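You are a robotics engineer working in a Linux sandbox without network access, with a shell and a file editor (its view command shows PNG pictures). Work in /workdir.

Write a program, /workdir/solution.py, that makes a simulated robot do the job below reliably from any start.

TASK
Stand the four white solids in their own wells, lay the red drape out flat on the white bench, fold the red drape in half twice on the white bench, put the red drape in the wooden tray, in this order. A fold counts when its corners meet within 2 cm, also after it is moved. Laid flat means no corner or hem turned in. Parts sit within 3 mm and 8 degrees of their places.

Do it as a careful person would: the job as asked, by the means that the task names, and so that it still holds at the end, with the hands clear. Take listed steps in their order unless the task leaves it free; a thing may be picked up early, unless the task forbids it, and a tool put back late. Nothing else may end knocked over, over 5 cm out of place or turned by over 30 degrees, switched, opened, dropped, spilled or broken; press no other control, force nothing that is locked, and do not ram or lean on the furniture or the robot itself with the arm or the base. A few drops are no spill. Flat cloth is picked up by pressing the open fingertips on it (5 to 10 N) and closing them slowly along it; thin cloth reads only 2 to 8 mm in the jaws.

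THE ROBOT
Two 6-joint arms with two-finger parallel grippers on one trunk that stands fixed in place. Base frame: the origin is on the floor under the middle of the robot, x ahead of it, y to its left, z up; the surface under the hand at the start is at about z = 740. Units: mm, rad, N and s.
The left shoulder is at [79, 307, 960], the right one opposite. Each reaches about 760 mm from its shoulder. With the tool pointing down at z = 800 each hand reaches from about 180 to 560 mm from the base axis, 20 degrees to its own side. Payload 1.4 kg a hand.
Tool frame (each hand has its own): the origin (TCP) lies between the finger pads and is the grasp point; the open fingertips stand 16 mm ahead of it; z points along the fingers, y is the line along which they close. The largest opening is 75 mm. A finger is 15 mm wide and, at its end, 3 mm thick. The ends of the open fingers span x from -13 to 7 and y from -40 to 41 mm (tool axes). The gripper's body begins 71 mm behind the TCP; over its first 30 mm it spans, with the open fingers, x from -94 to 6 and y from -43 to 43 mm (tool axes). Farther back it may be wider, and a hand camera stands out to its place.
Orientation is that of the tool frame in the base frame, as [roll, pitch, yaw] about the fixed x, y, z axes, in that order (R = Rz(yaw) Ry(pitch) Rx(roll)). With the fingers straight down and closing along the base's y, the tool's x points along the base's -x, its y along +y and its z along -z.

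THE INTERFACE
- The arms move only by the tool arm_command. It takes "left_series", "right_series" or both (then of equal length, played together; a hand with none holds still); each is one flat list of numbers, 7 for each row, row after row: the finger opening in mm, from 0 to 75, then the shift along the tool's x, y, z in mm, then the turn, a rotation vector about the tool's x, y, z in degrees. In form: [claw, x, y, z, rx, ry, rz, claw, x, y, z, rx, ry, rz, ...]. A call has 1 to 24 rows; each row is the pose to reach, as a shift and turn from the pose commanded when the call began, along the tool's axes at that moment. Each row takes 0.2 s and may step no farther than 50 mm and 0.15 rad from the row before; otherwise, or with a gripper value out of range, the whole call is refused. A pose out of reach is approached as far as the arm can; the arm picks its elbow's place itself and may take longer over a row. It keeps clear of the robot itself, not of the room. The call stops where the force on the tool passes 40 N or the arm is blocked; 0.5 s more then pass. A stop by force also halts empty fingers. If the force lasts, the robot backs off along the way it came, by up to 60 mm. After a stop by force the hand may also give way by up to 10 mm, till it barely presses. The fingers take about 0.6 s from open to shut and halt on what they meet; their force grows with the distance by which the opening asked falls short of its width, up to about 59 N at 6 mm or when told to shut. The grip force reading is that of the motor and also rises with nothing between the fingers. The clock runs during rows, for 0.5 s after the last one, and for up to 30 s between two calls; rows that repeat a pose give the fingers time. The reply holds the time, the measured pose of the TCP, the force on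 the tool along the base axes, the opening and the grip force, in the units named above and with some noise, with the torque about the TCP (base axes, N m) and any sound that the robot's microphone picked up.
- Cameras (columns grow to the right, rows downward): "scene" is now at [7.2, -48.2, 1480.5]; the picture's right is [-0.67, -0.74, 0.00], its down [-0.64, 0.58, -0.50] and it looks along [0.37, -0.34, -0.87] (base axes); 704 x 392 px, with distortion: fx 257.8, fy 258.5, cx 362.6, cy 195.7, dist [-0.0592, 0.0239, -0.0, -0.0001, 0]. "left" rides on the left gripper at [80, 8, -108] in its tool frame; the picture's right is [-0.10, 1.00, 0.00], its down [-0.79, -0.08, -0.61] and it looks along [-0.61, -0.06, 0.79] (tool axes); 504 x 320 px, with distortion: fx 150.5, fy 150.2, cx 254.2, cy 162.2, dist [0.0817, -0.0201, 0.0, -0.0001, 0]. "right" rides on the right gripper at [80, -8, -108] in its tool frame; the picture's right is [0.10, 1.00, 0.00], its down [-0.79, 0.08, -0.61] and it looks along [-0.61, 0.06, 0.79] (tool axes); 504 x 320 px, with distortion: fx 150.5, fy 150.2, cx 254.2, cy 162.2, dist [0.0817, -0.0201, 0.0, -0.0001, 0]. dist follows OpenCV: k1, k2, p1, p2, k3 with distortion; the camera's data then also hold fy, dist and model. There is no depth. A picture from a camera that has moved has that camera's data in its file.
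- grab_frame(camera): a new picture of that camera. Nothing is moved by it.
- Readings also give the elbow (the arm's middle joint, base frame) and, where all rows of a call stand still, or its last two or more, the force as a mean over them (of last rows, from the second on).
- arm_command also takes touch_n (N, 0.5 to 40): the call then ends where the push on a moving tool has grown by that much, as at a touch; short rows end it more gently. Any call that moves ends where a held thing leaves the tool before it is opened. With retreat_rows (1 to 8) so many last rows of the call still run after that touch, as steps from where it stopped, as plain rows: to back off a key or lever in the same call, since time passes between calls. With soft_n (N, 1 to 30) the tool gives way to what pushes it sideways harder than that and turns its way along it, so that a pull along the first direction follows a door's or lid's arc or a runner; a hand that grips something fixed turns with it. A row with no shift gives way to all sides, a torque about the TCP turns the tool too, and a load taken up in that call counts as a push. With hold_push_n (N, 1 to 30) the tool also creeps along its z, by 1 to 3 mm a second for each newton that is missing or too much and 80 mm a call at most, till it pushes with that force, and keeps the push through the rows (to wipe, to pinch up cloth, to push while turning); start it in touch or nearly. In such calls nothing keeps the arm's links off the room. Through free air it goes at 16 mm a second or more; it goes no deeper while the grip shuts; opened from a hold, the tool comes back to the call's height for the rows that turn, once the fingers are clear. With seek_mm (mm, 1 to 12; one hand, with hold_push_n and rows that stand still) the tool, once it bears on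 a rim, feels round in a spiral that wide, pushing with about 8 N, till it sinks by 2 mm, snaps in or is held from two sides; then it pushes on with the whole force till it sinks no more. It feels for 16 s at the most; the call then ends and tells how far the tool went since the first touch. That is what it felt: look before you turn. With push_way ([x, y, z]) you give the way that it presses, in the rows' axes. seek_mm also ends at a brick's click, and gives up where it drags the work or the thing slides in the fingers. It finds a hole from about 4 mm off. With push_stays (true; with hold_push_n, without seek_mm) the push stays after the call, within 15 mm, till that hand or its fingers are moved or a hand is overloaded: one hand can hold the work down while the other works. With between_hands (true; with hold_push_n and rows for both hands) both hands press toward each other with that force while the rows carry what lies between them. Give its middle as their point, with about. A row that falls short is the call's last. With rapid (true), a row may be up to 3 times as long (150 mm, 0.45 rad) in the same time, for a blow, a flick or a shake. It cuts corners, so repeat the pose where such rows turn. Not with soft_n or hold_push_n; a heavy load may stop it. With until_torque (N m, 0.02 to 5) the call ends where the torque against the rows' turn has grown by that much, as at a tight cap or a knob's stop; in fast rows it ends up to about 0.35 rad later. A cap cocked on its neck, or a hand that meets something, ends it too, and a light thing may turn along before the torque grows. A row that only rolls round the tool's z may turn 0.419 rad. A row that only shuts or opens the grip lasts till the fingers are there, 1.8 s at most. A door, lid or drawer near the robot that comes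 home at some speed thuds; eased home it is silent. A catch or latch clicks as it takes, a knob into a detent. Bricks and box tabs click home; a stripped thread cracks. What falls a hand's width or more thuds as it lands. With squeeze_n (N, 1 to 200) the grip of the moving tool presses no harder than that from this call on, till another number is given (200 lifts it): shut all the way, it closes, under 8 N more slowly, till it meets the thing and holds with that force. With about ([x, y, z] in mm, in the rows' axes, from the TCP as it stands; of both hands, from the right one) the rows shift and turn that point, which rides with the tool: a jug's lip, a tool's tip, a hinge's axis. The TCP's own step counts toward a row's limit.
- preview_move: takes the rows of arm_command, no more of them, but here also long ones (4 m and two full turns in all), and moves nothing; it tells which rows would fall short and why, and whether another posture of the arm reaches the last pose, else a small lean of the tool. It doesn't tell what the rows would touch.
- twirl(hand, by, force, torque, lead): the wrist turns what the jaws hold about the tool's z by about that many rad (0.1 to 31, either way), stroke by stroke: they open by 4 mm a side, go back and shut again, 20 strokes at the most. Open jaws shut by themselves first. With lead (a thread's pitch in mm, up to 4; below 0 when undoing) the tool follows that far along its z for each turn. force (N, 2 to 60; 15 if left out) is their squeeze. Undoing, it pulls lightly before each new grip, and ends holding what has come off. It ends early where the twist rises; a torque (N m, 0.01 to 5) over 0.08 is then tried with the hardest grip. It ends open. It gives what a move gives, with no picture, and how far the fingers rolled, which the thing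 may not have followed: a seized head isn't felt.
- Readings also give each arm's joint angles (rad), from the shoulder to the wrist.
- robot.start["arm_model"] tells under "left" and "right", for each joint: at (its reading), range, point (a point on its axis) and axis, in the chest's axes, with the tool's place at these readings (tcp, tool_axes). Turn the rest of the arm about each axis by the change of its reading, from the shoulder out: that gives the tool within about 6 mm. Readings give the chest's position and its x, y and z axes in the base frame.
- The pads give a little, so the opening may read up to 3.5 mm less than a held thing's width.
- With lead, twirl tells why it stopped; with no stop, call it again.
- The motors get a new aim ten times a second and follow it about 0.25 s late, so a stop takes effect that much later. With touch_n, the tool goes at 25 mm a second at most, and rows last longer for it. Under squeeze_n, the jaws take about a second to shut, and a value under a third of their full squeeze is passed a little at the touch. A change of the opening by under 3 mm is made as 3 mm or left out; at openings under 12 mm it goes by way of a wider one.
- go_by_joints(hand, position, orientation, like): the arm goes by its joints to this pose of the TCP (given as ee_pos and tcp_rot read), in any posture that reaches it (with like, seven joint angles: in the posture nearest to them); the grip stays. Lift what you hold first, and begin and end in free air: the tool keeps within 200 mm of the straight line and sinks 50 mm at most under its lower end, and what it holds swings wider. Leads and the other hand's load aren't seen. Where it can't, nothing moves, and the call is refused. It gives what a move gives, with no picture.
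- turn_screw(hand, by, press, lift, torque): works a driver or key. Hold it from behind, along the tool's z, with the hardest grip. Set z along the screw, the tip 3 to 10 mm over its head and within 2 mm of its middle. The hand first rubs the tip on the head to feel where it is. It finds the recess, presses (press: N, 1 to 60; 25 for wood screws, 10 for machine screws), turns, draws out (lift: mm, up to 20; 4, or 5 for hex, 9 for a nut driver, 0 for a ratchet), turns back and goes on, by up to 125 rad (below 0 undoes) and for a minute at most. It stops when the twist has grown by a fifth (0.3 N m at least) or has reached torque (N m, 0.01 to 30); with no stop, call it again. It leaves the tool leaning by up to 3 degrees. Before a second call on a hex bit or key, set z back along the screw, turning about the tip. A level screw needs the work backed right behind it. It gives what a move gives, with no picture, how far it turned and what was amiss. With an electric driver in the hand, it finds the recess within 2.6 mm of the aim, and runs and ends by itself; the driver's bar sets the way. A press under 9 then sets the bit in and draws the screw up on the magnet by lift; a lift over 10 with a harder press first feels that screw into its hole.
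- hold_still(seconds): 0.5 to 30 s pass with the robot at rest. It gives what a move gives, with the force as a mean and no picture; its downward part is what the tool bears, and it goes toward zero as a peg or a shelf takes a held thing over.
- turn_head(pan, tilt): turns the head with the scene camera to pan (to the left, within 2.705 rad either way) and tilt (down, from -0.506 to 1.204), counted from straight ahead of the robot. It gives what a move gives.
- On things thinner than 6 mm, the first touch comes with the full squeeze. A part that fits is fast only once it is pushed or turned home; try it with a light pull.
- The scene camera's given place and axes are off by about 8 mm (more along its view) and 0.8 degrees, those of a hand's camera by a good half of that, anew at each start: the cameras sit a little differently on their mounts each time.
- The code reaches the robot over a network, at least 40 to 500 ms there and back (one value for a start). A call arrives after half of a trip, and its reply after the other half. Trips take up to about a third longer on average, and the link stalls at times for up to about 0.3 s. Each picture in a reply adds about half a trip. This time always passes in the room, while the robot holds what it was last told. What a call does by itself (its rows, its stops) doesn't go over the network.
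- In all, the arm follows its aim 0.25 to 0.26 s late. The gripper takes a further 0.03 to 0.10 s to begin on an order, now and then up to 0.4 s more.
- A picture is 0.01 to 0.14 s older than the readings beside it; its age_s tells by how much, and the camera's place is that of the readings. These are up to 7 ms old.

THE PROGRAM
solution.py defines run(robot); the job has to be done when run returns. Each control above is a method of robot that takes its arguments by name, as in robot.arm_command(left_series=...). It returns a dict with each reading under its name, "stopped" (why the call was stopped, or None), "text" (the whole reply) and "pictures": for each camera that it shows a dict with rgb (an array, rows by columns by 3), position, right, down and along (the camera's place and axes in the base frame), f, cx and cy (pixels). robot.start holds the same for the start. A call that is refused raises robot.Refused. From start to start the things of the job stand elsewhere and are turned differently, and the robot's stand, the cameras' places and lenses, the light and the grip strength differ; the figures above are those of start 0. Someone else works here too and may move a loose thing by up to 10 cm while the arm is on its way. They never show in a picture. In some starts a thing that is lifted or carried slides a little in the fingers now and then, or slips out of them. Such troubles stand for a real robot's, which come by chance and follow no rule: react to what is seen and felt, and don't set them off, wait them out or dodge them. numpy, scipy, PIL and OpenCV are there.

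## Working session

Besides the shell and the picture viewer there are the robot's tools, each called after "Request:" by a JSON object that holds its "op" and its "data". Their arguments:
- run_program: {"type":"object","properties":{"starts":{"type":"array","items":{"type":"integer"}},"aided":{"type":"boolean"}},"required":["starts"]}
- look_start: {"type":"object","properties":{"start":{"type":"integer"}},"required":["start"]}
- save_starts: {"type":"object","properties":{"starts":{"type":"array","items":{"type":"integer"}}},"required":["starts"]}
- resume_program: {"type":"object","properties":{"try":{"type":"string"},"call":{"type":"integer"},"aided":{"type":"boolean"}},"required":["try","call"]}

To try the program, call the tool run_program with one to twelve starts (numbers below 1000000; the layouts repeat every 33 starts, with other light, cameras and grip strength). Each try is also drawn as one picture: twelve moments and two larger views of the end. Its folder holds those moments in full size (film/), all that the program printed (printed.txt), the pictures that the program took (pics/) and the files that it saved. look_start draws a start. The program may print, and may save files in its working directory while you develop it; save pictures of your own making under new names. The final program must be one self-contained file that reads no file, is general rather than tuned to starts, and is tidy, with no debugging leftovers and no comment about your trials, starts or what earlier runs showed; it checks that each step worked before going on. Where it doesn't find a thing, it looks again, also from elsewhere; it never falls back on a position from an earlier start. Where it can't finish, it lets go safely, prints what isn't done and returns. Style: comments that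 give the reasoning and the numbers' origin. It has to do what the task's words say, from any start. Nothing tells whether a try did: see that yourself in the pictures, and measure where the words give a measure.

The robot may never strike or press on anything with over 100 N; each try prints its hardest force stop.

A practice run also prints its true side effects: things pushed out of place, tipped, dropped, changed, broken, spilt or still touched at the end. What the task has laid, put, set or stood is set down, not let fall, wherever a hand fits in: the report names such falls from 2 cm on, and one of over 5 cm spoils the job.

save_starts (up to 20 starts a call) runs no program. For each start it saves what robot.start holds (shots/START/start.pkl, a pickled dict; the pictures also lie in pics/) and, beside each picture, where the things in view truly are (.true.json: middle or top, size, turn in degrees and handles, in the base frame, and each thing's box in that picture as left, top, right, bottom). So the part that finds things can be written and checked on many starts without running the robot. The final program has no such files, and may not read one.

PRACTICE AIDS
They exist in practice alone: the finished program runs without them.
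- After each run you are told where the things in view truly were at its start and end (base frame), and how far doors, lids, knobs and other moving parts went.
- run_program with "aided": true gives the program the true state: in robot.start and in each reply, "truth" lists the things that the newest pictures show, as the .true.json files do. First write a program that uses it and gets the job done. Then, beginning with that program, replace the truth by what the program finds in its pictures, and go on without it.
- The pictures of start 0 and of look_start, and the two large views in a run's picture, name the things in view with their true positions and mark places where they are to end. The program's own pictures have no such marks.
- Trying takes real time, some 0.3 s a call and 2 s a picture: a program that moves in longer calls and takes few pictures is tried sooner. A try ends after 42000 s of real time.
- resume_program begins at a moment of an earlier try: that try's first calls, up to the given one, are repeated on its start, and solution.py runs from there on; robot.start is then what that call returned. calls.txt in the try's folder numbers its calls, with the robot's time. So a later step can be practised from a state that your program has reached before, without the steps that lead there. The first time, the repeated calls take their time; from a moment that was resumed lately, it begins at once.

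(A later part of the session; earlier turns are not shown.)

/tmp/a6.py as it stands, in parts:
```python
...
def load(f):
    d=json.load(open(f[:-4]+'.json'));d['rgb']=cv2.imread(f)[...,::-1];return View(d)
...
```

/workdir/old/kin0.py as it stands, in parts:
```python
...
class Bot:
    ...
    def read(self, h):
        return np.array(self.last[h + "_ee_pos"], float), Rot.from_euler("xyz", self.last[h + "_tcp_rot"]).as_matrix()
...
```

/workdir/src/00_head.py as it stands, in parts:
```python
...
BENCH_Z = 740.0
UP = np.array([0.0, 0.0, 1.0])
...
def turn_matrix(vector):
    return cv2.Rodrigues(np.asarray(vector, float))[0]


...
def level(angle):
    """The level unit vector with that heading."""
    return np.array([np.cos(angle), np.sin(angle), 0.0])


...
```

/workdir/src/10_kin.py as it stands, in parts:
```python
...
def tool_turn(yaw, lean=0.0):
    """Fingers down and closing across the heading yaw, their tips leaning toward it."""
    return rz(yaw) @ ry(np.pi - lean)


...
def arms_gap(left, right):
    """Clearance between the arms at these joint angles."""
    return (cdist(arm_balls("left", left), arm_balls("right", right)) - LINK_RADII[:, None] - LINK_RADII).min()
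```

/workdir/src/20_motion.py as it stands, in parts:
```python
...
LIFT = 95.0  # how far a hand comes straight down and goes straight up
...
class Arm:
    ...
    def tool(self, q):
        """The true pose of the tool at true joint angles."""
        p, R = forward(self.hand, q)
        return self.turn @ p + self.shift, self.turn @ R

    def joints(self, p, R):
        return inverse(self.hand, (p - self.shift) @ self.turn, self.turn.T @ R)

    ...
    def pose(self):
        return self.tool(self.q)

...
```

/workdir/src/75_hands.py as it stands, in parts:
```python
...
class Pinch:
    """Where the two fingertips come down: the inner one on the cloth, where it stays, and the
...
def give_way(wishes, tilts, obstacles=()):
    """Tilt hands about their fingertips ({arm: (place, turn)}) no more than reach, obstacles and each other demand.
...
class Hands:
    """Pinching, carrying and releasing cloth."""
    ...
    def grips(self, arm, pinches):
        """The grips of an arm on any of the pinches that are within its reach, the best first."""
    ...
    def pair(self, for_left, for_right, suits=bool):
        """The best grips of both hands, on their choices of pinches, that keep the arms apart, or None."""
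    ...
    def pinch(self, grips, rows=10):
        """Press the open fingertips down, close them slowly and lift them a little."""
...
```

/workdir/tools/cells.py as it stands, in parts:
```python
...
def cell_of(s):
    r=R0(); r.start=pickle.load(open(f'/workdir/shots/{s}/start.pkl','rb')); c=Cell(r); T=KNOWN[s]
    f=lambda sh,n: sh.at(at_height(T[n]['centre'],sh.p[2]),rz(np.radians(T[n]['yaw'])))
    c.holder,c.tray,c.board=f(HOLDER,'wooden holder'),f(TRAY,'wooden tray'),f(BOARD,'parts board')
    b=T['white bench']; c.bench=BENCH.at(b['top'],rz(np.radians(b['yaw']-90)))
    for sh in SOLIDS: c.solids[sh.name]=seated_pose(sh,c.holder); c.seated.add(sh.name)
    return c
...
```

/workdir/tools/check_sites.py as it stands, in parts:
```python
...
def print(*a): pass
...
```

```bash
cd /workdir; for r in 086 087 088 089 090; do grep -vE "lack|hover|stretch" runs/${r}_start5/log.txt | sed 's/\. / /g; s/\.\]/]/g; s/  */ /g; s/\[ /[/g' | cut -c1-170; done
```

```text
VARIANT run="085_start5",call=218,span=38
 FRAME corners [202 -96 1] [198 -98 1] [-195 -99 2] [-194 -93 1] tips
 press [0 0] [-1 0] [0 0] [0 0] tips [-6 88 1] [-4 -83 -0] [38.1, 38.1]
 ! stopped in row 6 (right hand): the held thing left the tool; the commanded pose is now the measured one [13.9, 13.6]
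 shut [-3 4] [-7 5] [39 -21] [9 -3] tips [-3 83 1] [-3 -80 0] [0, 1.6]
 lift [-3 4] [-8 4] [38 -25] [8 -3] tips [0 79 19] [1 -80 22] [0, 1.6]
 FRAME corners [198 -92 1] [190 -94 1] [-158 -124 1] [-187 -96 1] tips [0 79 19] [1 -80 22]
Traceback (most recent call last):
 File "solution.py", line 2847, in run
 try: main(Spy(robot))
 ~~~~^^^^^^^^^^^^
 File "solution.py", line 2915, in main
 try: f.finish(quad, more["yaw"])
 ~~~~~~~~^^^^^^^^^^^^^^^^^^^
 File "solution.py", line 2661, in finish
 self.halve(quad, PACKET.at(at_height(quad.p + 15 * level(yaw), BENCH_Z), rz(yaw)))
 ~~~~~~~~~~^^^^^^^^^^^^^^^^^^^^^^^^^^^^^^^^^^^^^^^^^^^^^^^^^^^^^^^^^^^^^^^^^^^^^^^^
 File "solution.py", line 2614, in halve
 hands.raise_both(120, rest=0)
 ~~~~~~~~~~~~~~~~^^^^^^^^^^^^^
 File "solution.py", line 2264, in raise_both
 self.carry({arm: [fingertips(arm.goal) + height * UP] for arm in self.cell.arms}, step=16, rest=rest)
 ~~~~~~~~~~^^^^^^^^^^^^^^^^^^^^^^^^^^^^^^^^^^^^^^^^^^^^^^^^^^^^^^^^^^^^^^^^^^^^^^^^^^^^^^^^^^^^^^^^^^^
 File "solution.py", line 2245, in carry
 raise Failed("the drape has slipped from the fingers")
<run_path>.Failed: the drape has slipped from the fingers

real 75
VARIANT run="085_start5",call=218,span=48,ease=(20,2,0)
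 FRAME corners [202 -96 1] [198 -98 1] [-195 -99 2] [-194 -93 1] tips
 press [0 0] [-1 0] [0 0] [0 0] tips [-7 87 1] [-4 -83 -0] [48, 48]
 part [-7 0] [-11 0] [17 -2] [8 0] tips [-3 84 0] [-2 -81 -1] [17.7, 18.9]
 eased [-7 0] [-12 -1] [16 -3] [8 0] tips [-4 84 4] [-3 -81 3] [17.7, 18.6]
 shut [-9 6] [-21 1] [13 2] [4 6] tips [-4 84 4] [-4 -81 4] [2.2, 1.9]
 lift [-8 6] [-22 -1] [16 4] [4 8] tips [-1 80 19] [-1 -81 20] [2.2, 1.9]
 FRAME corners [193 -90 2] [176 -99 1] [-180 -95 2] [-190 -85 1] tips [-1 80 19] [-1 -81 20]
 FRAME corners [166 -15 1] [151 -83 29] [139 -81 16] [78 17 1] tips [148 86 205] [147 -84 201]
GAPS2 [-70 -107 0] [-67 -95 0] [-83 19 0] worst 128 xy 128
 FRAME corners [162 -7 1] [93 -114 1] [95 -101 1] [80 12 1] tips [-67 86 18] [-74 -83 16]
real 132
VARIANT run="085_start5",call=218,span=72
 FRAME corners [202 -96 1] [198 -98 1] [-195 -99 2] [-194 -93 1] tips
 press [0 0] [-1 0] [0 0] [0 0] tips [-7 88 1] [-3 -82 -0] [72.2, 71.9]
 shut [-17 11] [-24 11] [47 -13] [28 -3] tips [-3 84 1] [-5 -80 -0] [2.2, 4]
 lift [-14 10] [-21 9] [57 -17] [36 -6] tips [-2 80 20] [0 -78 19] [2.2, 2.8]
 FRAME corners [188 -86 1] [177 -89 1] [-139 -116 1] [-159 -99 1] tips [-2 80 20] [0 -78 19]
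 FRAME corners [163 -87 15] [155 -100 37] [151 -110 57] [150 -97 43] tips [149 86 204] [149 -81 210]
GAPS2 [-44 -6 0] [-18 9 0] [19 11 1] worst 65 xy 65
 FRAME corners [120 -97 2] [102 -108 1] [57 -114 1] [83 -99 1] tips [-67 82 20] [-70 -82 17]
real 145
VARIANT run="085_start5",call=218,span=72,ease=(24,2,0)
 FRAME corners [202 -96 1] [198 -98 1] [-195 -99 2] [-194 -93 1] tips
 press [0 0] [-1 0] [0 0] [0 0] tips [-7 88 1] [-4 -82 -0] [72.2, 71.9]
 part [-20 -2] [-22 -1] [31 -9] [25 -8] tips [-3 87 1] [-3 -81 -1] [22.3, 24.5]
 eased [-20 -2] [-23 -0] [29 -7] [23 -6] tips [-3 86 2] [-4 -80 5] [22.3, 23.9]
 shut [-17 2] [-20 3] [41 -8] [30 -3] tips [-4 84 4] [-3 -78 8] [1.9, 3.1]
 lift [-17 2] [-20 3] [49 -8] [37 -4] tips [-0 79 19] [-0 -77 21] [1.9, 3.1]
 FRAME corners [185 -94 1] [178 -96 1] [-146 -107 2] [-158 -97 1] tips [-0 79 19] [-0 -77 21]
 FRAME corners [163 -74 1] [150 -91 26] [137 -83 40] [136 -84 33] tips [150 85 204] [147 -80 203]
GAPS2 [43 -16 1] [-2 -11 1] [61 -7 3] worst 63 xy 63
 FRAME corners [121 -98 3] [103 -108 1] [58 -103 1] [60 -92 0] tips [-66 81 21] [-70 -81 18]
real 164
VARIANT run="085_start5",call=218,span=48,force=3
 FRAME corners [202 -96 1] [198 -98 1] [-195 -99 2] [-194 -93 1] tips
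 press [0 0] [-1 0] [0 0] [0 0] tips [-6 87 1] [-2 -82 1] [48, 48]
 shut [-18 -5] [-20 -3] [22 -7] [20 -10] tips [-3 83 1] [1 -80 1] [3.1, 2.5]
 lift [-22 -9] [-23 -7] [20 -7] [18 -10] tips [-1 81 18] [-0 -81 22] [3.1, 2.5]
 FRAME corners [180 -105 1] [175 -105 1] [-175 -107 1] [-176 -103 1] tips [-1 81 18] [-0 -81 22]
 FRAME corners [159 -100 18] [152 -109 45] [124 -102 27] [126 -99 31] tips [149 87 204] [149 -84 205]
GAPS2 [-25 -3 0] [-19 2 0] [-14 -1 1] worst 25 xy 25
 FRAME corners [104 -121 1] [90 -122 2] [79 -124 1] [85 -119 1] tips [-67 84 19] [-72 -85 17]
real 177
```

```bash
cd /workdir
cp src/x_run.py old/x_pleat2.py; cat old/85_fold_ulay_turnover.py; cat old/x_fold2_two.py; ls runs | tr '\n' ' '; cat runs/062*/log.txt | cut -c1-200
```

```text
# --------------------------------------------------------- folding the drape

EDGE_BITE = 34.0  # from a straight edge to the inner finger
HALF = 184.0      # the length of a folded side: half the drape, less what the springy fold takes up
PUSHED_IN = 9.0   # how much of the cloth a pinch pushes in under the inner finger
STRIP = Prism("drape", 4, HALF, 0.1, length=DRAPE)


class Folding:
    """The third step: two folds."""

    def __init__(self, hands, site):
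        self.cell, self.hands, self.site = hands.cell, hands, site

    def quad(self):
        return Quad(Outline(self.cell.glance()), self.site.yaw)

    def strip_cost(self, strip):
        """How bad a place is for the once folded drape. Both hands have to get at one end of it."""
        cell = self.cell
        lacks = [ROOM - room_round(strip, [cell.holder]), ROOM / 2 - room_round(strip, [cell.board]),
                 FINGER_ROOM + 12 - room_round(strip, [cell.tray]), ROOM - cell.edge_gap(strip.place(strip.corners)).min(),
                 NEAREST_X + 45 - strip.place(strip.corners)[:, 0].min()]
        return np.square([*np.maximum(lacks, 0) / 8, (strip.p[0] - 365) / 30, (abs(strip.p[1]) - 110) / 100,
                          strip.yaw / 0.1]).sum()

    def first(self):
        """Hang the drape from its near hem, lay its lower half away from the robot and its upper half back over that.

        This way the held hem keeps its face up, and the pleats can be drawn out again.
        """
        cell, hands, hang = self.cell, self.hands, PLEATED_HANG
        quad = self.quad()
        strip = min((STRIP.at([x, self.site.p[1] + y, BENCH_Z], rz(np.radians(yaw))) for x, y, yaw in itertools.product(
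            range(340, 451, 10), range(-150, 151, 10), range(-15, 16, 5))), key=self.strip_cost)
        grips = hands.hem_pair(quad.corners[1:3], near_hem(strip))
        if not grips:
            raise Failed("the near hem is out of reach")
        hands.take(grips, quad.outline)
        print("   strip", strip.p[:2], round(np.degrees(strip.yaw)), "%.1f" % self.strip_cost(strip))  # dev
        between = fingertips(cell.left.goal) - fingertips(cell.right.goal)
        turn = rz(wrap(strip.yaw + np.pi / 2 - heading(between)))
        hands.carry({arm: [fingertips(arm.goal) + 150 * UP] for arm in cell.arms}, rest=0)
        hands.carry(hands.abreast(strip, norm(between), (0, hang + 30)), turn, step=20)
        span = hands.stretch(DRAPE + 10)
        hands.carry(hands.abreast(strip, span, (-122, hang + 20)), step=20, rest=6)
        # A little more than half is laid, so that the head sees past the hands.
        hands.carry(hands.abreast(strip, span, (-77, hang - 15), (115, hang - 220)), step=16)
        outline = Outline(cell.look())
        show(outline.view, [], "mid"); drape("mid")  # dev
        hem = outline.find_end(strip.at(near_hem(strip).mean(0), rz(strip.yaw + np.pi)), DRAPE - 5)
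        print("FOLD1 hem", hem.p[:2], "%.1f span %.1f" % (np.degrees(hem.yaw), span)); inframe(cell, hem)  # dev
        hands.set_down(hem.p + np.outer((-1, 1), DRAPE / 2 * hem.R[:, 1]), (75, 85), (20, 42))
        quad = self.quad()
        show(quad.outline.view, [], "once"); drape("once"); inframe(cell, hem); gaps(1, hem.R); keep(cell, site=(self.site.p, self.site.R))  # dev
        if abs(quad.lengths - [HALF, DRAPE, HALF, DRAPE]).max() > 30:
            raise Failed("the corners of the first fold do not meet")

    def plan_turn_over(self, arms, pinches):
        """Grips for the leading and the following hand, and the turn by which the first makes room.

        With its body 55 degrees ahead of its fingertips, the leading hand also holds its edge the way it is to lie.
        """
        inward, best = pinches[0].way, (-np.inf,)
        leads, follows = (self.hands.grips(arm, [pinch]) for arm, pinch in zip(arms, pinches))
        for lead, lean, twist in itertools.product(leads[:1], (0, -0.35, 0.35), (0, -0.17, 0.17)):
            turn = rz(twist) @ turn_matrix(lean * inward) @ turn_matrix(np.radians(55) * np.cross(UP, inward))
            joints = give_way({lead.arm: (lead.pinch.inner + 22 * UP, turn @ lead.R)}, np.zeros(3))[1]
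            for grip in follows:
                gap = min(arms_gap(**joints, **{grip.arm.hand: grip.arm.joints(*grip.pose(z))}) for z in (0, 45, LIFT))
                merit = min(gap, 20) / 20 + grip.merit - abs(lean) / 2 - 3 * abs(twist)
                best = max(best, (merit, gap, lead, turn, grip), key=first)
        if len(best) == 1 or best[1] < 0:
            raise Failed("the hands cannot both reach the end of the folded drape")
        print("   plan %.2f gap %.0f" % best[:2], np.degrees(turn_vector(best[3])).round(), np.degrees([best[2].lean, best[4].lean]))  # dev
        return best[2:]

    def second(self):
        """Take the end that both hands reach, draw the rest after it, and turn it over onto the other end."""
        cell, hands, quad = self.cell, self.hands, self.quad()
        # Each end by its free corner and the one on the first fold; the hand on the side to which they go leads.
        side = 1 if quad.p[1] > 0 else -1
        (held, lower), arms = (quad.corners[[2, 3]], quad.corners[[1, 0]])[::side], cell.arms[::side]
        along, inward = unit(held[1] - held[0]), -quad.out[1 + side]
        pinches = [Pinch(p + EDGE_BITE * inward, inward) for p in (held[0] + 34 * along, held[1] - 40 * along)]
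        lead, turn, follow = self.plan_turn_over(arms, pinches)
        hands.take([lead], quad.outline)
        hands.carry({lead.arm: [lead.pinch.inner + 22 * UP]}, turn, step=16)
        cell.travel(follow.arm, *follow.pose(LIFT), claw=Pinch.span, rest=0)
        hands.pinch([follow])
        insets = {arm: np.array([along, inward]) @ (hands.landed[arm] - held[0]) - [0, PUSHED_IN] for arm in arms}
        print("   insets2", [v.round().tolist() for v in insets.values()]); drape("got2"); tips(cell)  # dev
        # The farther out the other end lies, the more it has to come; lifting alone draws it by 55 mm.
        draw = 190
        hands.carry({arm: [hands.landed[arm] - out * inward + z * UP for out, z in ((15, 60), (draw - 55, 110))]
                     for arm in arms}, step=16)
        outline, width = Outline(cell.look()), norm(lower[1] - lower[0])
        show(outline.view, [], "drawn"); drape("drawn")  # dev
        end = outline.find_end(STRIP.at(at_height(lower.mean(0) - draw * inward, BENCH_Z), rz(heading(inward))),
                               width, [side])

        def ways(*stations):
            return {arm: [end.place(np.array([-depth - short, side * (width / 2 - inset), z])) for short, z in stations]
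                    for arm, (inset, depth) in insets.items()}

        hands.carry(ways((190, 145), (110, 135), (42, 60), (16, 24)), rz(end.yaw - heading(inward)), step=16)
        cell.settle(arms)
        hands.carry(ways((0, 20)), step=5)
        print("FOLD2 corner", end.place(np.array([0, -side * width / 2, 0]))[:2], "%.1f" % np.degrees(wrap(end.yaw - heading(inward)))); cell.look(); inframe(cell, end)  # dev
        # Barely opened and drawn off forward, the fingers comb the edge flat.
        hands.release(UP + 0.3 * inward, COMB_OPENING, COMB @ end.R.T + 8 * UP)
        quad = self.quad()
        show(quad.outline.view, [], "twice"); drape("twice"); inframe(cell, end); gaps(2, end.R * [1, side, 1]); keep(cell, site=(self.site.p, self.site.R))  # dev
        if abs(quad.lengths - 200).max() > 30:
            raise Failed("the corners of the second fold do not meet")
        return -end.R[:, 0]


def main(robot):
    v = variant(); globals().update({k: x for k, x in v.items() if k.isupper()})
    c, more = restore(robot, "031_start13", 188); h = Hands(c); L, R = c.arms
    c.look(); o = own(); inward = unit(o[1] - o[2]); back = np.cross(UP, inward); axis = back
    inner = {L: o[2] + v["at"] * back + 34 * inward, R: o[2] + v["at2"] * back + 36 * inward}
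    def see(t): show(c.look(), [], t); drape(t); tips(c); print("gap", arms_gap(L.q, R.q))
    out = Outline(c.look())
    g = h.grips(L, [Pinch(inner[L], inward)])[0]
    h.approach([g], out); h.pinch([g])
    h.carry({L: [inner[L] + 22 * UP]}, turn_matrix(np.radians(v["tilt"]) * axis), step=1)
    gs = h.grips(R, [Pinch(inner[R], inward)])
    g = max(gs, key=lambda g: min(35, *[arms_gap(L.q, R.joints(*g.pose(z))) for z in (0, 40, LIFT)]) / 30 + g.merit)
    c.travel(R, *g.pose(LIFT), claw=SPAN); h.pinch([g]); see("a")
    def go(x, z, step=12): h.carry({arm: [inner[arm] + x * inward + z * UP] for arm in c.arms}, step=step)
    d = v["draw"]
    go(-d, 50); see("b"); moved = (o[1] - own()[1]) @ inward; print("moved", moved)
    go(160 - moved, v["z"]); see("c"); go(290 - moved, 50); go(335 - moved, 20); see("d")
    h.release(UP + inward * 0.3, 24, 50 * inward)
    show(c.glance(), [], "f"); drape("B"); gaps(2, np.array([inward, back, UP]).T)
002_start1 004_start3 005_start3 005_start34 005_start40 005_start45 006_start3 006_start34 007_start3 008_start3 008_start36 008_start69 009_start3 009_start36 010_start3 011_start3 012_start0 012_start1 012_start11 012_start12 012_start17 012_start18 012_start2 012_start24 012_start27 012_start30 012_start32 012_start9 013_start0 013_start1 013_start11 013_start17 013_start18 013_start2 013_start27 013_start32 013_start9 014_start22 014_start38 014_start64 014_start9 015_start21 015_start3 015_start4 016_start21 017_start4 018_start21 019_start21 019_start4 020_start21 020_start4 021_start1 021_start21 022_start1 022_start2 022_start21 023_start12 023_start2 023_start27 023_start4 024_start37 024_start45 024_start60 024_start9 025_start1 025_start11 025_start13 025_start21 025_start23 025_start3 026_start1 026_start11 026_start13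 026_start21 026_start23 026_start3 027_start13 028_start13 029_start13 030_start13 031_start13 032_start13 033_start13 034_start13 035_start13 036_start13 037_start13 038_start13 039_start13 040_start13 041_start13 042_start13 043_start13 044_start13 045_start13 046_start13 047_start13 048_start13 049_start13 050_start13 051_start13 052_start13 053_start13 054_start13 055_start13 056_start13 057_start13 058_start13 059_start13 060_start13 061_start13 062_start13 063_start0 063_start13 063_start16 063_start28 063_start3 063_start32 063_start4 063_start8 064_start0 064_start1 064_start2 064_start3 065_start1 065_start13 065_start21 065_start23 065_start28 065_start3 066_start100 066_start101 066_start102 066_start103 066_start104 066_start106 067_start100 067_start102 067_start103 067_start104 067_start106 068_start102 069_start102 070_start102 071_start102 072_start102 073_start102 074_start102 075_start102 076_start102 077_start102 078_start102 079_start102 080_start102 081_start110 081_start111 082_start2 082_start5 083_start5 084_start5 085_start5 086_start5 087_start5 088_start5 089_start5 090_start5 VARIANT at=34, at2=145, tilt=50, draw=70, z=90
   agreement 0.97 left [466.9 -30.2] [ 2. 20.] 0.39
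   pressed left [-2.2  5.1 -1.8] [ 2.9 -4.7 13.8]
   shut left [-2.2 -3.3 -1.2] [ 5.9 -6.6  4.6]
   widths [2] call 201
   pressed right [-5.3 -2.5 -3.5] [ 0.3  0.5 12. ]
   shut right [ -2.1 -13.6  -2.8] [-2.3 -6.3  9. ]
   widths [2] call 211
DRAPE a [[474, 313, 747], [487, 320, 741], [488, -19, 770], [480, -11, 766]] open 0.45 top 785.0 call 212 real 157
     tips [460.8 -21.1 756.2] [357.7 -36.3 757.5] [2, 2]
gap 0.29937654541047465
   lack 0.00 [-7. -1. -7.  7.  0.  0.] 0.1 s
DRAPE b [[502, 239, 747], [515, 244, 741], [494, -93, 800], [486, -86, 796]] open 0.45 top 810.0 call 214 real 176
     tips [465.8 -94.6 788.4] [ 355.1 -106.9  789.6] [2, 2]
gap 33.89784024885293
moved 83.8201128653184
   lack 0.00 [-7. -1. -6.  6. -0.  0.] 0.1 s
DRAPE c [[502, 238, 747], [516, 244, 741], [488, 52, 835], [479, 59, 833]] open 0.34 top 846.0 call 216 real 203
     tips [459.4  51.  824.4] [351.3  40.3 825.9] [2, 2]
gap 29.619208628342868
   lack 0.00 [-7. -1. -6.  6. -1.  1.] 0.1 s
   lack 0.00 [-6. -1. -6.  9. -3.  1.] 0.1 s
DRAPE d [[504, 239, 749], [516, 244, 741], [481, 224, 770], [473, 232, 766]] open 0.25 top 778.0 call 219 real 246
     tips [452.1 224.7 756.9] [343.5 216.  756.4] [2, 2]
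gap 27.902551687986822
   lack 0.00 [-4.  2. -5. 24. -5.  4.] 0.2 s
   refind holder 0.88 vs truth [-2.3  5.   2.5] tilt 0/0
   refind tray 0.90 vs truth [ 0.  -0.   2.4] tilt 0/0
DRAPE B [[505, 237, 752], [514, 244, 741], [483, 255, 746], [476, 244, 747]] open 0.27 top 759.0 call 224 real 275
GAPS2 [12. 31.  5.] [ 1. 38.  6.] [-7.  9. 11.] worst 38 xy 38
real 275
```

```bash
cd /workdir && cat src/10_kin.py src/35_body.py; cat tools/lib.py tools/cells.py
```

```text
# ---------------------------------------------------------------- kinematics
# Link lengths and ranges are those of robot.start["arm_model"] with every
# joint turned back to zero; its fixed third joint is left out.

SIDE = {"left": -1.0, "right": 1.0}
SHOULDER = {hand: np.array([60.0, -300.0 * s, 960.0]) for hand, s in SIDE.items()}
Q_LOW = np.array([-2.583, -1.536, 0.035, -1.536, 0.035, -2.059])
Q_HIGH = np.array([3.019, 2.059, 3.054, 1.536, 3.107, 2.059])
SHOULDER_OUT, UPPER_ARM, WRIST = 20.0, 264.0, 74.0
FOREARM = np.array([-60.0, 0.0, 245.0])
HAND = np.array([44.0, 0.0, 166.3])
ELBOW_STRAIGHT = np.arctan2(-FOREARM[0], FOREARM[2])
TIP = 16.0  # the fingertips stand this far ahead of the TCP
PLATE_CENTRE, PLATE_HALF = np.array([35.0, 0.0, 883.0]), np.array([115.0, 410.0, 12.0])
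# The room that the robot keeps free round its beam, as preview_move tells it.
BEAM_CENTRE, BEAM_HALF = np.array([30.0, 0.0, 825.0]), np.array([136.0, 437.0, 40.0])


def chain(hand, q):
    """A point on each joint's axis, the axes, and the tool's place and turn."""
    s = SIDE[hand]
    R = rz(s * q[0])
    across = R[:, 1]
    shoulder = SHOULDER[hand] + SHOULDER_OUT * R[:, 0]
    R = R @ ry(q[1])
    elbow = shoulder + UPPER_ARM * R[:, 2]
    R = R @ ry(q[2])
    wrist = elbow + R @ FOREARM
    R = R @ ry(q[3])
    knuckle, swing = wrist + WRIST * R[:, 2], s * R[:, 0]
    R = R @ rx(s * (q[4] - np.pi / 2)) @ rz(s * q[5])
    points = np.array([SHOULDER[hand], shoulder, elbow, wrist, knuckle, knuckle])
    axes = np.array([s * UP, across, across, across, swing, s * R[:, 2]])
    return points, axes, knuckle + R @ HAND, R


def forward(hand, q):
    return chain(hand, q)[2:]


def jacobian(hand, q, point=None):
    """How a point of the tool (rows 0-2) and its turn (rows 3-5) follow the joints."""
    points, axes, p, _ = chain(hand, q)
    return np.vstack([np.cross(axes, (p if point is None else point) - points).T, axes.T])


def inverse(hand, p, R):
    """Elbow-up joint angles; for a pose too far out, those of the stretched arm."""
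    s = SIDE[hand]
    w = p - R @ HAND - SHOULDER[hand]
    azimuth = heading(w)
    M = rz(-azimuth) @ R
    swing = np.arccos(np.clip(s * M[1, 2], -1, 1))
    pitch = np.arctan2(M[0, 2], M[2, 2]) % (2 * np.pi)
    roll = s * heading(((ry(pitch) @ rx(s * (swing - np.pi / 2))).T @ M)[:, 0])
    out = np.hypot(w[0], w[1]) - SHOULDER_OUT - WRIST * np.sin(pitch)
    up = w[2] - WRIST * np.cos(pitch)
    fore = np.hypot(FOREARM[0], FOREARM[2])
    cosine = (out ** 2 + up ** 2 - UPPER_ARM ** 2 - fore ** 2) / (2 * UPPER_ARM * fore)
    bend = np.arccos(np.clip(cosine, -1, 1))
    lift = np.arctan2(out, up) - np.arctan2(fore * np.sin(bend), UPPER_ARM + fore * np.cos(bend))
    elbow = bend + ELBOW_STRAIGHT
    return np.array([s * azimuth, lift, elbow, pitch - lift - elbow, swing, roll])


def tool_turn(yaw, lean=0.0):
    """Fingers down and closing across the heading yaw, their tips leaning toward it."""
    return rz(yaw) @ ry(np.pi - lean)


def hand_balls(claw):
    """Balls (x, y, z, radius in the tool frame) that cover the fingers, their roots, body and camera."""
    # Cuts through a finger: z, the x of its sloping edge, half its thickness.
    cuts = [(15, -8, 1), (2, -17, 2), (-12, -26, 3), (-26, -36, 5), (-40, -45, 8), (-58, -58, 11)]
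    balls = [(x, s * (claw / 2 + r), z, r) for z, edge, r in cuts
             for x in np.linspace(edge + r, 6 - r / 2, 3) for s in (-1, 1)]
    balls += [(-79, s * (claw / 2 + 4.5), -64, 22) for s in (-1, 1)]
    balls += [(x, y, -94, 26) for x in (-74, -20) for y in (-22, 22)]
    return np.array(balls + [(42, 0, -130, 22), (88, 0, -118, 26), (-44, 0, -150, 38)], float)


OPEN = 75.0
OPEN_HAND = hand_balls(OPEN)
BEHIND_FINGERS = OPEN_HAND[:, 2] < -60
# The same for upper arm, forearm, wrist and hand, sized by where preview_move lets the arms meet.
LINK_BALLS = [np.array([(0, 0, 60, 50), (0, 0, 130, 45), (0, 0, 200, 55), (0, 0, 264, 65)]),
              np.array([(-55, 0, 60, 50), (-60, 0, 120, 40), (-60, 0, 180, 42), (-60, 0, 245, 50)]),
              np.array([(-60, 0, 30, 40), (-70, 0, 80, 40), (0, 0, 75, 42)]), OPEN_HAND]
LINK_RADII = np.vstack(LINK_BALLS)[:, 3]


def segment_distance(points, a, b):
    parts = np.clip((points - a) @ (b - a) / ((b - a) @ (b - a)), 0, 1)
    return norm(points - a - parts[..., None] * (b - a))


def box_distance(points, half):
    beyond = abs(points) - half
    return norm(np.maximum(beyond, 0)) + np.minimum(beyond.max(-1), 0)


def body_gap(hand, q):
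    """Clearance of a hand from the plate that carries the arms, its own arm and the parked one."""
    points, _, p, R = chain(hand, q)
    centres = np.vstack([p + OPEN_HAND[:, :3] @ R.T, points[3:5]])
    radii = np.append(OPEN_HAND[:, 3], [40, 40])
    gaps = [box_distance(centres - PLATE_CENTRE, PLATE_HALF), box_distance(centres - BEAM_CENTRE, BEAM_HALF),
            segment_distance(centres, points[1], points[2]) - 45]
    own, other = SHOULDER[hand], SHOULDER[hand] * [1, -1, 1]
    gaps += [segment_distance(centres, own - 70 * UP, own) - 50,
             segment_distance(centres, other - 70 * UP, other + UPPER_ARM * UP) - 115]
    return (np.min(gaps, 0) - radii).min()


def arm_balls(hand, q):
    """The centres of the balls that cover an arm from its shoulder to its fingers."""
    points, _, p, R = chain(hand, q)
    frames = [(point, rz(SIDE[hand] * q[0]) @ ry(pitch)) for point, pitch in zip(points[1:4], np.cumsum(q[1:4]))]
    return np.vstack([p + balls[:, :3] @ R.T for (p, R), balls in zip(frames + [(p, R)], LINK_BALLS)])


def arms_gap(left, right):
    """Clearance between the arms at these joint angles."""
    return (cdist(arm_balls("left", left), arm_balls("right", right)) - LINK_RADII[:, None] - LINK_RADII).min()
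# -------------------------------------------------------------- rigid things

def polygon(sides, across):
    """Corners of a regular polygon; a hexagon has two on its x axis, a square none."""
    angles = 2 * np.pi * (np.arange(sides) + (0.5 if sides == 4 else 0.0)) / sides
    return np.array([level(a) for a in angles]) * across / 2 / np.cos(np.pi / sides)


def rim(corners, count):
    """About count points round a level polygon, with its direction and outward normal there."""
    each = int(np.ceil(count / len(corners)))
    sides = np.roll(corners, -1, 0) - corners
    parts = 0.05 + 0.9 * (np.arange(each) + 0.5) / each
    points = (corners[:, None] + parts[:, None] * sides[:, None]).reshape(-1, 3)
    along = np.repeat(unit(sides), each, 0)
    return np.array([points, along, np.cross(along, UP)])


class Prism:
    """A prism round its own z axis, with its middle at p and turned by R."""

    def __init__(self, name, sides, across, height, top=0.0, detail=24, length=None):
        self.name, self.sides, self.across, self.height = name, sides, across, height
        self.round = sides > 6
        self.rest_z = BENCH_Z + top - height / 2
        self.p, self.R = self.rest_z * UP, np.eye(3)
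        outline = polygon(sides, across) * [1, (length or across) / across, 1]
        self.corners = np.vstack([outline + s * height / 2 * UP for s in (1, -1)])
        middles, _, self.faces = rim(outline, sides)
        self.depths = norm(middles)
        # Edge points, each with its direction and the normals of the faces that meet there.
        table = [(p + s * height / 2 * UP, along, out, s * UP)
                 for s in (1, -1) for p, along, out in zip(*rim(outline, detail))]
        rims = len(table)
        table += [(corner + t * height * UP, UP, self.faces[i], self.faces[i - 1])
                  for i, corner in enumerate(outline) for t in (-0.36, -0.12, 0.12, 0.36)]
        self.table = np.array(table).transpose(1, 0, 2)
        self.sharp = (np.arange(len(table)) < rims) | (not self.round)

    def at(self, p, R=None):
        """A copy in another pose."""
        other = copy.copy(self)
        other.p, other.R = np.asarray(p, float), self.R if R is None else R
        return other

    def place(self, points):
        return self.p + points @ self.R.T

    def within(self, p, R):
        """This pose counted in a frame; carried_by undoes it."""
        return self.at((self.p - p) @ R, R.T @ self.R)

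    def carried_by(self, p, R):
        return self.at(p + R @ self.p, R @ self.R)

    def carrier(self, goal):
        """The pose of the frame that carries this to goal."""
        R = goal.R @ self.R.T
        return goal.p - R @ self.p, R

    def raised(self, height):
        return self.at(self.p + height * UP)

    @property
    def yaw(self):
        return heading(self.R[:, 0])

    def twins(self):
        """The poses that look the same, but for those with the z axis pointing down."""
        turns = [self.R @ rx(flip) @ rz(2 * np.pi * k / self.sides)
                 for flip in (0, np.pi) for k in range(self.sides)]
        return [self.at(self.p, R) for R in turns if R[2, 2] > -0.5]

    def edges(self, eye, outline_only=False):
        """Points, directions and outward sides, in own axes, of the edges seen from eye."""
        points, along, one, other = self.table
        sight = (eye - self.p) @ self.R - points
        a, b = (sight * one).sum(1) > 0, (sight * other).sum(1) > 0
        seen = (a != b) | (a & self.sharp & (not outline_only))
        return np.array([points, along, one + other])[:, seen]

    def gap(self, points):
        """About how far points lie outside, below zero inside."""
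        local = (points - self.p) @ self.R
        side = (local @ self.faces.T - self.depths).max(-1)
        end = abs(local[..., 2]) - self.height / 2
        return np.where((side > 0) & (end > 0), np.hypot(side, end), np.maximum(side, end))

    def hides(self, eye, points):
        """Whether this stands between eye and each of the points."""
        normals = np.vstack([self.faces, UP, -UP]) @ self.R.T
        depths = np.append(self.depths, [self.height / 2] * 2) + 1
        # The line of sight is inside from the last face that it enters to the first that it leaves.
        before, after = (eye - self.p) @ normals.T - depths, (points - self.p) @ normals.T - depths
        crossing = before / np.where(before == after, 1e-9, before - after)
        enters = np.where(before >= after, crossing, 0).max(-1)
        return np.maximum(enters, 0) < np.where(before < after, crossing, 1).min(-1)


class Ball(Prism):
    def __init__(self, name, across):
        super().__init__(name, 32, across, across)
        self.corners = np.vstack([polygon(12, 0.966 * across * np.cos(a)) + across / 2 * np.sin(a) * UP
                                  for a in np.linspace(-np.pi / 2, np.pi / 2, 7)])

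    def twins(self):
        return [self.at(self.p, rz(yaw) @ ry(-lean)) for yaw in np.radians(np.arange(0, 360, 15))
                for lean in np.radians(np.arange(-40, 56, 8))]

    def edges(self, eye, outline_only=False):
        sight = (eye - self.p) @ self.R
        axis, sine = unit(sight), min(self.across / 2 / norm(sight), 0.9)
        side = unit(np.cross(axis, np.eye(3)[np.argmin(abs(axis))]))
        out = self.faces[:, :2] @ [side, np.cross(axis, side)]
        points = self.across / 2 * (sine * axis + np.sqrt(1 - sine ** 2) * out)
        return np.array([points, np.cross(axis, out), out])

    def gap(self, points):
        return norm(points - self.p) - self.across / 2

    def hides(self, eye, points):
        sight = points - eye
        nearest = np.clip(sight @ (self.p - eye) / (sight ** 2).sum(-1), 0, 1)
        return self.gap(eye + nearest[:, None] * sight) < 1


# Sizes of the things, as measured. The wells are given by their place in the
# holder's own axes and their outline; all but the ball's leave 1 mm a side.
CUBE, HEXAGON = Prism("cube", 4, 44.0, 44.0), Prism("six-sided prism", 6, 44.0, 62.0)
CYLINDER, BALL = Prism("cylinder", 24, 48.0, 70.0), Ball("ball", 48.0)
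HOLDER = Prism("holder", 4, 149.0, 20.0, top=24.0, detail=64)
TRAY = Prism("tray", 4, 277.0, 24.0, top=28.0, detail=96)
TRAY_WALL = Prism("wall", 4, 5.0, 24.0, length=277.0)
BOARD = Prism("board", 4, 155.0, 8.0, top=8.0)
BENCH = Prism("bench", 4, 680.0, 0.1, detail=160, length=1180.0)  # its x points to the wall
WELLS = {name: (np.array([x, y, HOLDER.height / 2]), polygon(sides, across))
         for name, x, y, sides, across in [
             (CUBE.name, -38, -38, 4, 46.0), (HEXAGON.name, 38, 38, 6, 46.0),
             (CYLINDER.name, -38, 38, 24, 50.0), (BALL.name, 38, -38, 24, 34.0)]}
WELL_RIMS = np.hstack([rim(centre + outline, 24) for centre, outline in WELLS.values()])

# Maps of the bench from above cover this patch of the base frame.
MAP_STEP = 3.0
MAP = np.stack(np.meshgrid(np.arange(-180, 960, MAP_STEP), np.arange(-840, 900, MAP_STEP), [0.0],
                           indexing="ij"), -1)[:, :, 0].astype(np.float32)


def from_above(view, image, z):
    """An image as a map of the plane at height z; zero where that isn't seen."""
    return sample(np.float32(image) * view.open, view.project(MAP + np.float32(z * UP)))


def find_square(shape, inside, around):
    """Where a square covers the most of one map and the band round it the most of another.

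    Gives the shape standing there and the mean of the first map over it.
    """
    best = -np.inf, None, 0.0
    span = np.arange(-0.75 * shape.across - 30, 0.75 * shape.across + 31, MAP_STEP)
    span -= span[len(span) // 2]
    grid = np.stack(np.meshgrid(span, span, indexing="ij"), -1)
    for yaw in np.radians(np.arange(0, 90, 4)):
        beyond = abs(grid @ rz(yaw)[:2, :2]).max(-1) - shape.across / 2
        square = np.float32(beyond < 0)
        cover = cv2.filter2D(inside, -1, square)
        score = cover + cv2.filter2D(around, -1, np.float32(abs(beyond - 13) < 9))
        cell = np.unravel_index(score.argmax(), score.shape)
        if score[cell] > best[0]:
            found = shape.at(at_height(MAP[cell], shape.p[2]), rz(yaw))
            best = score[cell], found, cover[cell] / square.sum()
    return best[1:]


def well_contrast(holder, views):
    """How much darker the views are just inside the wells' rims than outside."""
    points, _, out = WELL_RIMS
    total = 0.0
    for view in views:
        uv = view.project(holder.place(np.array([points + 2.5 * out, points - 2.5 * out])))
        outside, inside = np.log(sample(view.grey, uv) + 0.02)
        seen = sample(np.float32(view.open & view.wood), uv).min(0)
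        total += (np.clip(outside - inside, -0.3, 0.3) * seen).sum()
    return total


def with_wells_turned_right(holder, views):
    """The holder's outline is the same every quarter turn; its wells aren't."""
    turned = [holder.at(holder.p, holder.R @ rz(k * np.pi / 2)) for k in range(4)]
    return max(turned, key=lambda h: well_contrast(h, views))
"""Loads the src modules for offline work."""
import glob,pickle,sys,json,time
sys.path.insert(0,'/workdir/tools')
from mont import mont
for _f in sorted(glob.glob('/workdir/src/[0-9]*.py')): exec(compile(open(_f).read(),_f,'exec'))
np.set_printoptions(precision=2,suppress=True,linewidth=170)
def bgr(v,scale=1):
    im=(np.clip(v.colour[...,::-1]*215,0,255)).astype(np.uint8)
    return cv2.resize(im,None,fx=scale,fy=scale,interpolation=cv2.INTER_CUBIC) if scale!=1 else im.copy()
def dots(im,uv,scale=1,col=(0,255,0),r=1):
    for u in np.asarray(uv).reshape(-1,2):
        if abs(u).max()<5000: cv2.circle(im,tuple(int(round(16*((x+.5)*scale-.5))) for x in u),int(16*r),col,-1,cv2.LINE_AA,4)
    return im
def load_survey(f):
    st,out=pickle.load(open(f,'rb'))
    arms={h:Arm(h,st) for h in SIDE};cams={h:Camera(h,st,arms.get(h)) for h in ('scene','left','right')}
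    V=[];T={t['name']:t for t in st['truth']}
    for o in out:
        if o['cam'] in arms: arms[o['cam']].drag=o['drag'];arms[o['cam']].width=75
        V.append(View(cams[o['cam']],o['pic']));T.update(o['truth'])
    return V,T,arms,cams

SHAPES={s.name:s for s in (CUBE,HEXAGON,CYLINDER,BALL,HOLDER,TRAY,BOARD)}
def show(*a,**k): pass
def miss(*a): return ''
def load_dbg(f):
    d=pickle.load(open(f,'rb')); v=View.__new__(View); v.__dict__.update(d['view']); v.colour=v.colour.astype(np.float32); v.grey=v.colour.mean(2); v.bench=v.open&v.white&(v.grey>0.38)
    return v,[SHAPES[n].at(p,R) for n,p,R in d['things'] if n in SHAPES],d['points'],d['truth']
"""cell_of(layout): a Cell with the true furnishing and the solids seated; draw(cells): plan pictures"""
exec(open('/workdir/tools/lib.py').read())
KNOWN=pickle.load(open('/workdir/tools/known.pkl','rb'))
KNOWN[4]['parts board']=dict(centre=[559,122,747],yaw=45)
for s,y in ((8,240),(13,140),(14,140),(15,140),(28,240)): KNOWN[s]['white bench']=dict(top=[496,y,740],yaw=90)
class R0: pass
class _S: calls=0
SPY=[_S]
def cell_of(s):
    r=R0(); r.start=pickle.load(open(f'/workdir/shots/{s}/start.pkl','rb')); c=Cell(r); T=KNOWN[s]
    f=lambda sh,n: sh.at(at_height(T[n]['centre'],sh.p[2]),rz(np.radians(T[n]['yaw'])))
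    c.holder,c.tray,c.board=f(HOLDER,'wooden holder'),f(TRAY,'wooden tray'),f(BOARD,'parts board')
    b=T['white bench']; c.bench=BENCH.at(b['top'],rz(np.radians(b['yaw']-90)))
    for sh in SOLIDS: c.solids[sh.name]=seated_pose(sh,c.holder); c.seated.add(sh.name)
    return c
def plan_picture(c,extra=(),lines=(),k=0.3):
    im=np.full((int(1150*k),int(1700*k),3),255,np.uint8)
    px=lambda P: np.int32(np.c_[(850-np.reshape(P,(-1,3))[:,1])*k,(1000-np.reshape(P,(-1,3))[:,0])*k])
    box=lambda t,col,w=1: cv2.polylines(im,[px(t.place(t.corners[:t.sides]))],True,col,w,cv2.LINE_AA)
    cv2.fillPoly(im,[px([[-80,-410,0],[150,-410,0],[150,410,0],[-80,410,0]])],(220,220,220))
    for t,col in ((c.bench,(0,0,0)),(c.holder,(0,140,220)),(c.tray,(0,140,220)),(c.board,(220,100,0))): box(t,col)
    for t,col in extra: box(t,col)
    for P in lines: cv2.polylines(im,[px(P)],False,(200,0,200),1,cv2.LINE_AA)
    return im
```

```bash
cd /workdir && cat tools/check_sites.py | head -30; cat > tools/map_turn.py <<'E'
exec(open('/workdir/tools/cells.py').read())
c=cell_of(5); c.solids={}; 
for t in (c.holder,c.tray,c.board): t.p=t.p+[0,3000,0]
c.arms[0].wall=c.arms[1].wall=(level(0),836.0)
h=Hands(c); L,R=c.arms
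def pins(e,d):
    free=np.cross(d,UP)
    return [Pinch(e+78*free+32*d,d),Pinch(e-70*free+32*d,d)]
t=time.time()
for hd in (70,90,110,130):
    d=level(np.radians(hd)); print('heading',hd,' pinch: S simultaneous, digit = sequential gap/10 | release: tilt lead, follow (tens of deg), * lack')
    for x in range(540,319,-40):
        row='';row2=''
        for y in range(-250,151,50):
            ps=pins(np.array([x,y,BENCH_Z]),d)
            if h.pair([ps[0]],[ps[1]]): row+='S'; continue
            a,b=h.grips(L,[ps[0]]),h.grips(R,[ps[1]])
            if not a or not b: row+='.'; continue
            q=give_way({L:(a[0].pinch.inner+22*UP,turn_matrix(np.radians(55)*np.cross(UP,d))@a[0].R)},np.zeros(3))[1]['left']
            gap=max(min(arms_gap(q,R.joints(*g.pose(z))) for z in (0,45,LIFT)) for g in b)
            row+='-' if gap<0 else str(min(9,int(gap/10)))
        for y in range(50,351,50):
            e=np.array([x,y,BENCH_Z+15]); free=np.cross(d,UP); T=turn_matrix(np.radians(55)*np.cross(UP,d))@tool_turn(np.radians(hd-90))
            tl=np.zeros(6)
            for _ in range(3): tl,j,lack=give_way({L:(e+78*free-25*d,T),R:(e-70*free-25*d,T)},tl)
            Rs=[a.tool(j[a.hand])[1] for a in c.arms]
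            row2+=' %d%d/%02d%s'%(*[round(np.degrees(np.arcsin(abs(r[2,1])))/10) for r in Rs],np.degrees(np.arcsin(abs(Rs[0][:,1]@free))),'*' if lack>0.05 else ' ')
        print(x,row,'|',row2)
print(time.time()-t)
E
python3 tools/map_turn.py; python3 - <<'E'
import pickle,numpy as np
d=pickle.load(open('/workdir/tools/sites.pkl','rb')); print(type(d), list(d.items())[:2] if isinstance(d,dict) else d[:2])
E
```

```text
exec(open('/workdir/tools/cells.py').read())
import builtins
def print(*a): pass
out={}; ims=[]
for s in map(int,sys.argv[1:]):
    t=time.time(); c=cell_of(s); h=Hands(c); msg=[s]
    for a in c.arms: a.wall = c.bench.R[:, 0], c.bench.R[:, 0] @ c.bench.p + c.bench.across / 2
    try:
        site,goals=plan_site(c); msg+=['site',site.p[:2],round(np.degrees(site.yaw)),*[(g.p-k.p)[:2].round() for k,g in goals.items()]]
        for k,g in goals.items(): c.note_moved(k,g)
        P=site.place(site.corners[:4]); m=(P+np.roll(P,-1,0))/2
        L=lambda g: g and [round(np.degrees(x.lean)) for x in g]
        msg+=['hem',L(h.hem_pair(near_hem(site),near_hem(site))),'mid',L(h.pair(*zip(middle_pleats(m[0],m[2]))))]
        f=Folding(h,site); got=[]
        f.halve=lambda q,goal: got.append(goal); f.quad=lambda y: None; f.first(); st=got[0]
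        msg+=['strip',st.p[:2],'%.1f'%f.crowding(st)]
        class Q: p=st.p; out=[st.R[:,1]]
        g=next(f.turned_places(Q),None); msg+=['turned',g and (g.p[:2],round(np.degrees(g.yaw)),'%.1f'%f.crowding(g))]
        out[s]=site,goals,st,g
        ims.append(plan_picture(c,[(site,(0,0,255)),(st,(0,160,0))]+[(g,(200,0,200))]*bool(g)))
    except Failed as e: msg.append(e)
    builtins.print(*msg,'%.0fs'%(time.time()-t),flush=True)
ims+=[ims[0]*0]*(-len(ims)%3)
cv2.imwrite('/workdir/v/a%s.png'%sys.argv[1],np.vstack([np.hstack(ims[i:i+3]) for i in range(0,len(ims),3)]))
heading 70  pinch: S simultaneous, digit = sequential gap/10 | release: tilt lead, follow (tens of deg), * lack
540 .....--.. |  53/12  51/14  52/15  54/12  34/18  55/02* 47/21*
500 ....-00.. |  60/10  51/11  51/09  52/04  43/06  44/06  36/05 
460 ...-011-. |  60/04  60/07  61/00  52/00  53/05  54/00  45/05 
420 ..--132-. |  60/08  61/06  61/05  51/08  53/07  56/11  45/04 
380 ..-02320. |  61/10* 60/05  51/01  62/04  66/01  55/01  55/15 
340 ..-11221. |  61/02* 23/67* 51/33* 43/31* 32/31  64/10  65/01*
heading 90  pinch: S simultaneous, digit = sequential gap/10 | release: tilt lead, follow (tens of deg), * lack
540 .....--01 |  66/12  66/03  63/04  51/05  51/08  63/04  66/00*
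500 ....--123 |  45/20  65/00  62/04  61/02  51/04  53/06  65/01 
460 ...--1233 |  44/21  61/09  61/01  50/01  51/05  52/02  53/03 
420 ...-02362 |  61/08  60/11  61/06  50/02  51/00  52/01  54/04 
380 ..--22741 |  62/17  61/09  61/05  61/02  52/01  53/01  55/00 
340 ..--00112 |  22/22* 61/31* 60/10  61/06  53/02  53/02  56/01 
heading 110  pinch: S simultaneous, digit = sequential gap/10 | release: tilt lead, follow (tens of deg), * lack
540 ......-01 |  36/34  66/03  62/09  62/03  65/00  65/01  66/02 
500 .....-123 |  36/27  56/04  61/03  56/00  55/00  60/01  64/01 
460 ....-1334 |  55/04  35/19  55/02  55/01  51/01  51/00  51/00 
420 ...0134S6 |  55/09  34/11  54/02  53/03  53/00  51/00  51/00 
380 ...-24444 |  34/14  33/05  52/05  52/03  51/02  52/00  51/00 
340 ...-2222. |  62/21  22/09  33/20  60/08  60/02  52/01  53/00 
heading 130  pinch: S simultaneous, digit = sequential gap/10 | release: tilt lead, follow (tens of deg), * lack
540 ......0-1 |  45/00  46/02  56/06  54/01  52/01  50/00  56/00 
500 .....0123 |  55/02  46/02  56/04  54/03  53/00  51/00  50/00*
460 .....1S4S |  56/07  56/06  54/09  54/00  53/00  52/00  53/00 
420 ....1SSSS |  46/02  55/05  55/02  58/18* 53/06  52/03  51/00 
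380 ....SSSSS |  35/05  35/02  44/02  24/18  53/07  53/02  52/00 
340 ...444444 |  52/13  43/32* 33/14  33/11  52/05  52/02  51/00 
30.603912353515625
<class 'dict'> [(0, (array([ 410., -250.,  740.]), array([[ 0.9961947 , -0.08715574,  0.        ],
       [ 0.08715574,  0.9961947 ,  0.        ],
       [ 0.        ,  0.        ,  1.        ]]), [(array([721., -84., 754.]), array([[ 0.97029573,  0.2419219 ,  0.        ],
       [-0.2419219 ,  0.97029573,  0.        ],
       [ 0.        ,  0.        ,  1.        ]])), (array([   6., -458.,  756.]), array([[-0.70710678,  0.70710678,  0.        ],
       [-0.70710678, -0.70710678,  0.        ],
       [ 0.        ,  0.        ,  1.        ]]))])), (1, (array([430., 150., 740.]), array([[ 0.9961947 ,  0.08715574,  0.        ],
       [-0.08715574,  0.9961947 ,  0.        ],
       [ 0.        ,  0.        ,  1.        ]]), [(array([511., 524., 754.]), array([[ 0.64278761, -0.76604444,  0.        ],
       [ 0.76604444,  0.64278761,  0.        ],
       [ 0.        ,  0.        ,  1.        ]])), (array([ 326., -211.,  756.]), array([[-0.08715574,  0.9961947 ,  0.        ],
       [-0.9961947 , -0.08715574,  0.        ],
       [ 0.        ,  0.        ,  1.        ]]))]))]
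```

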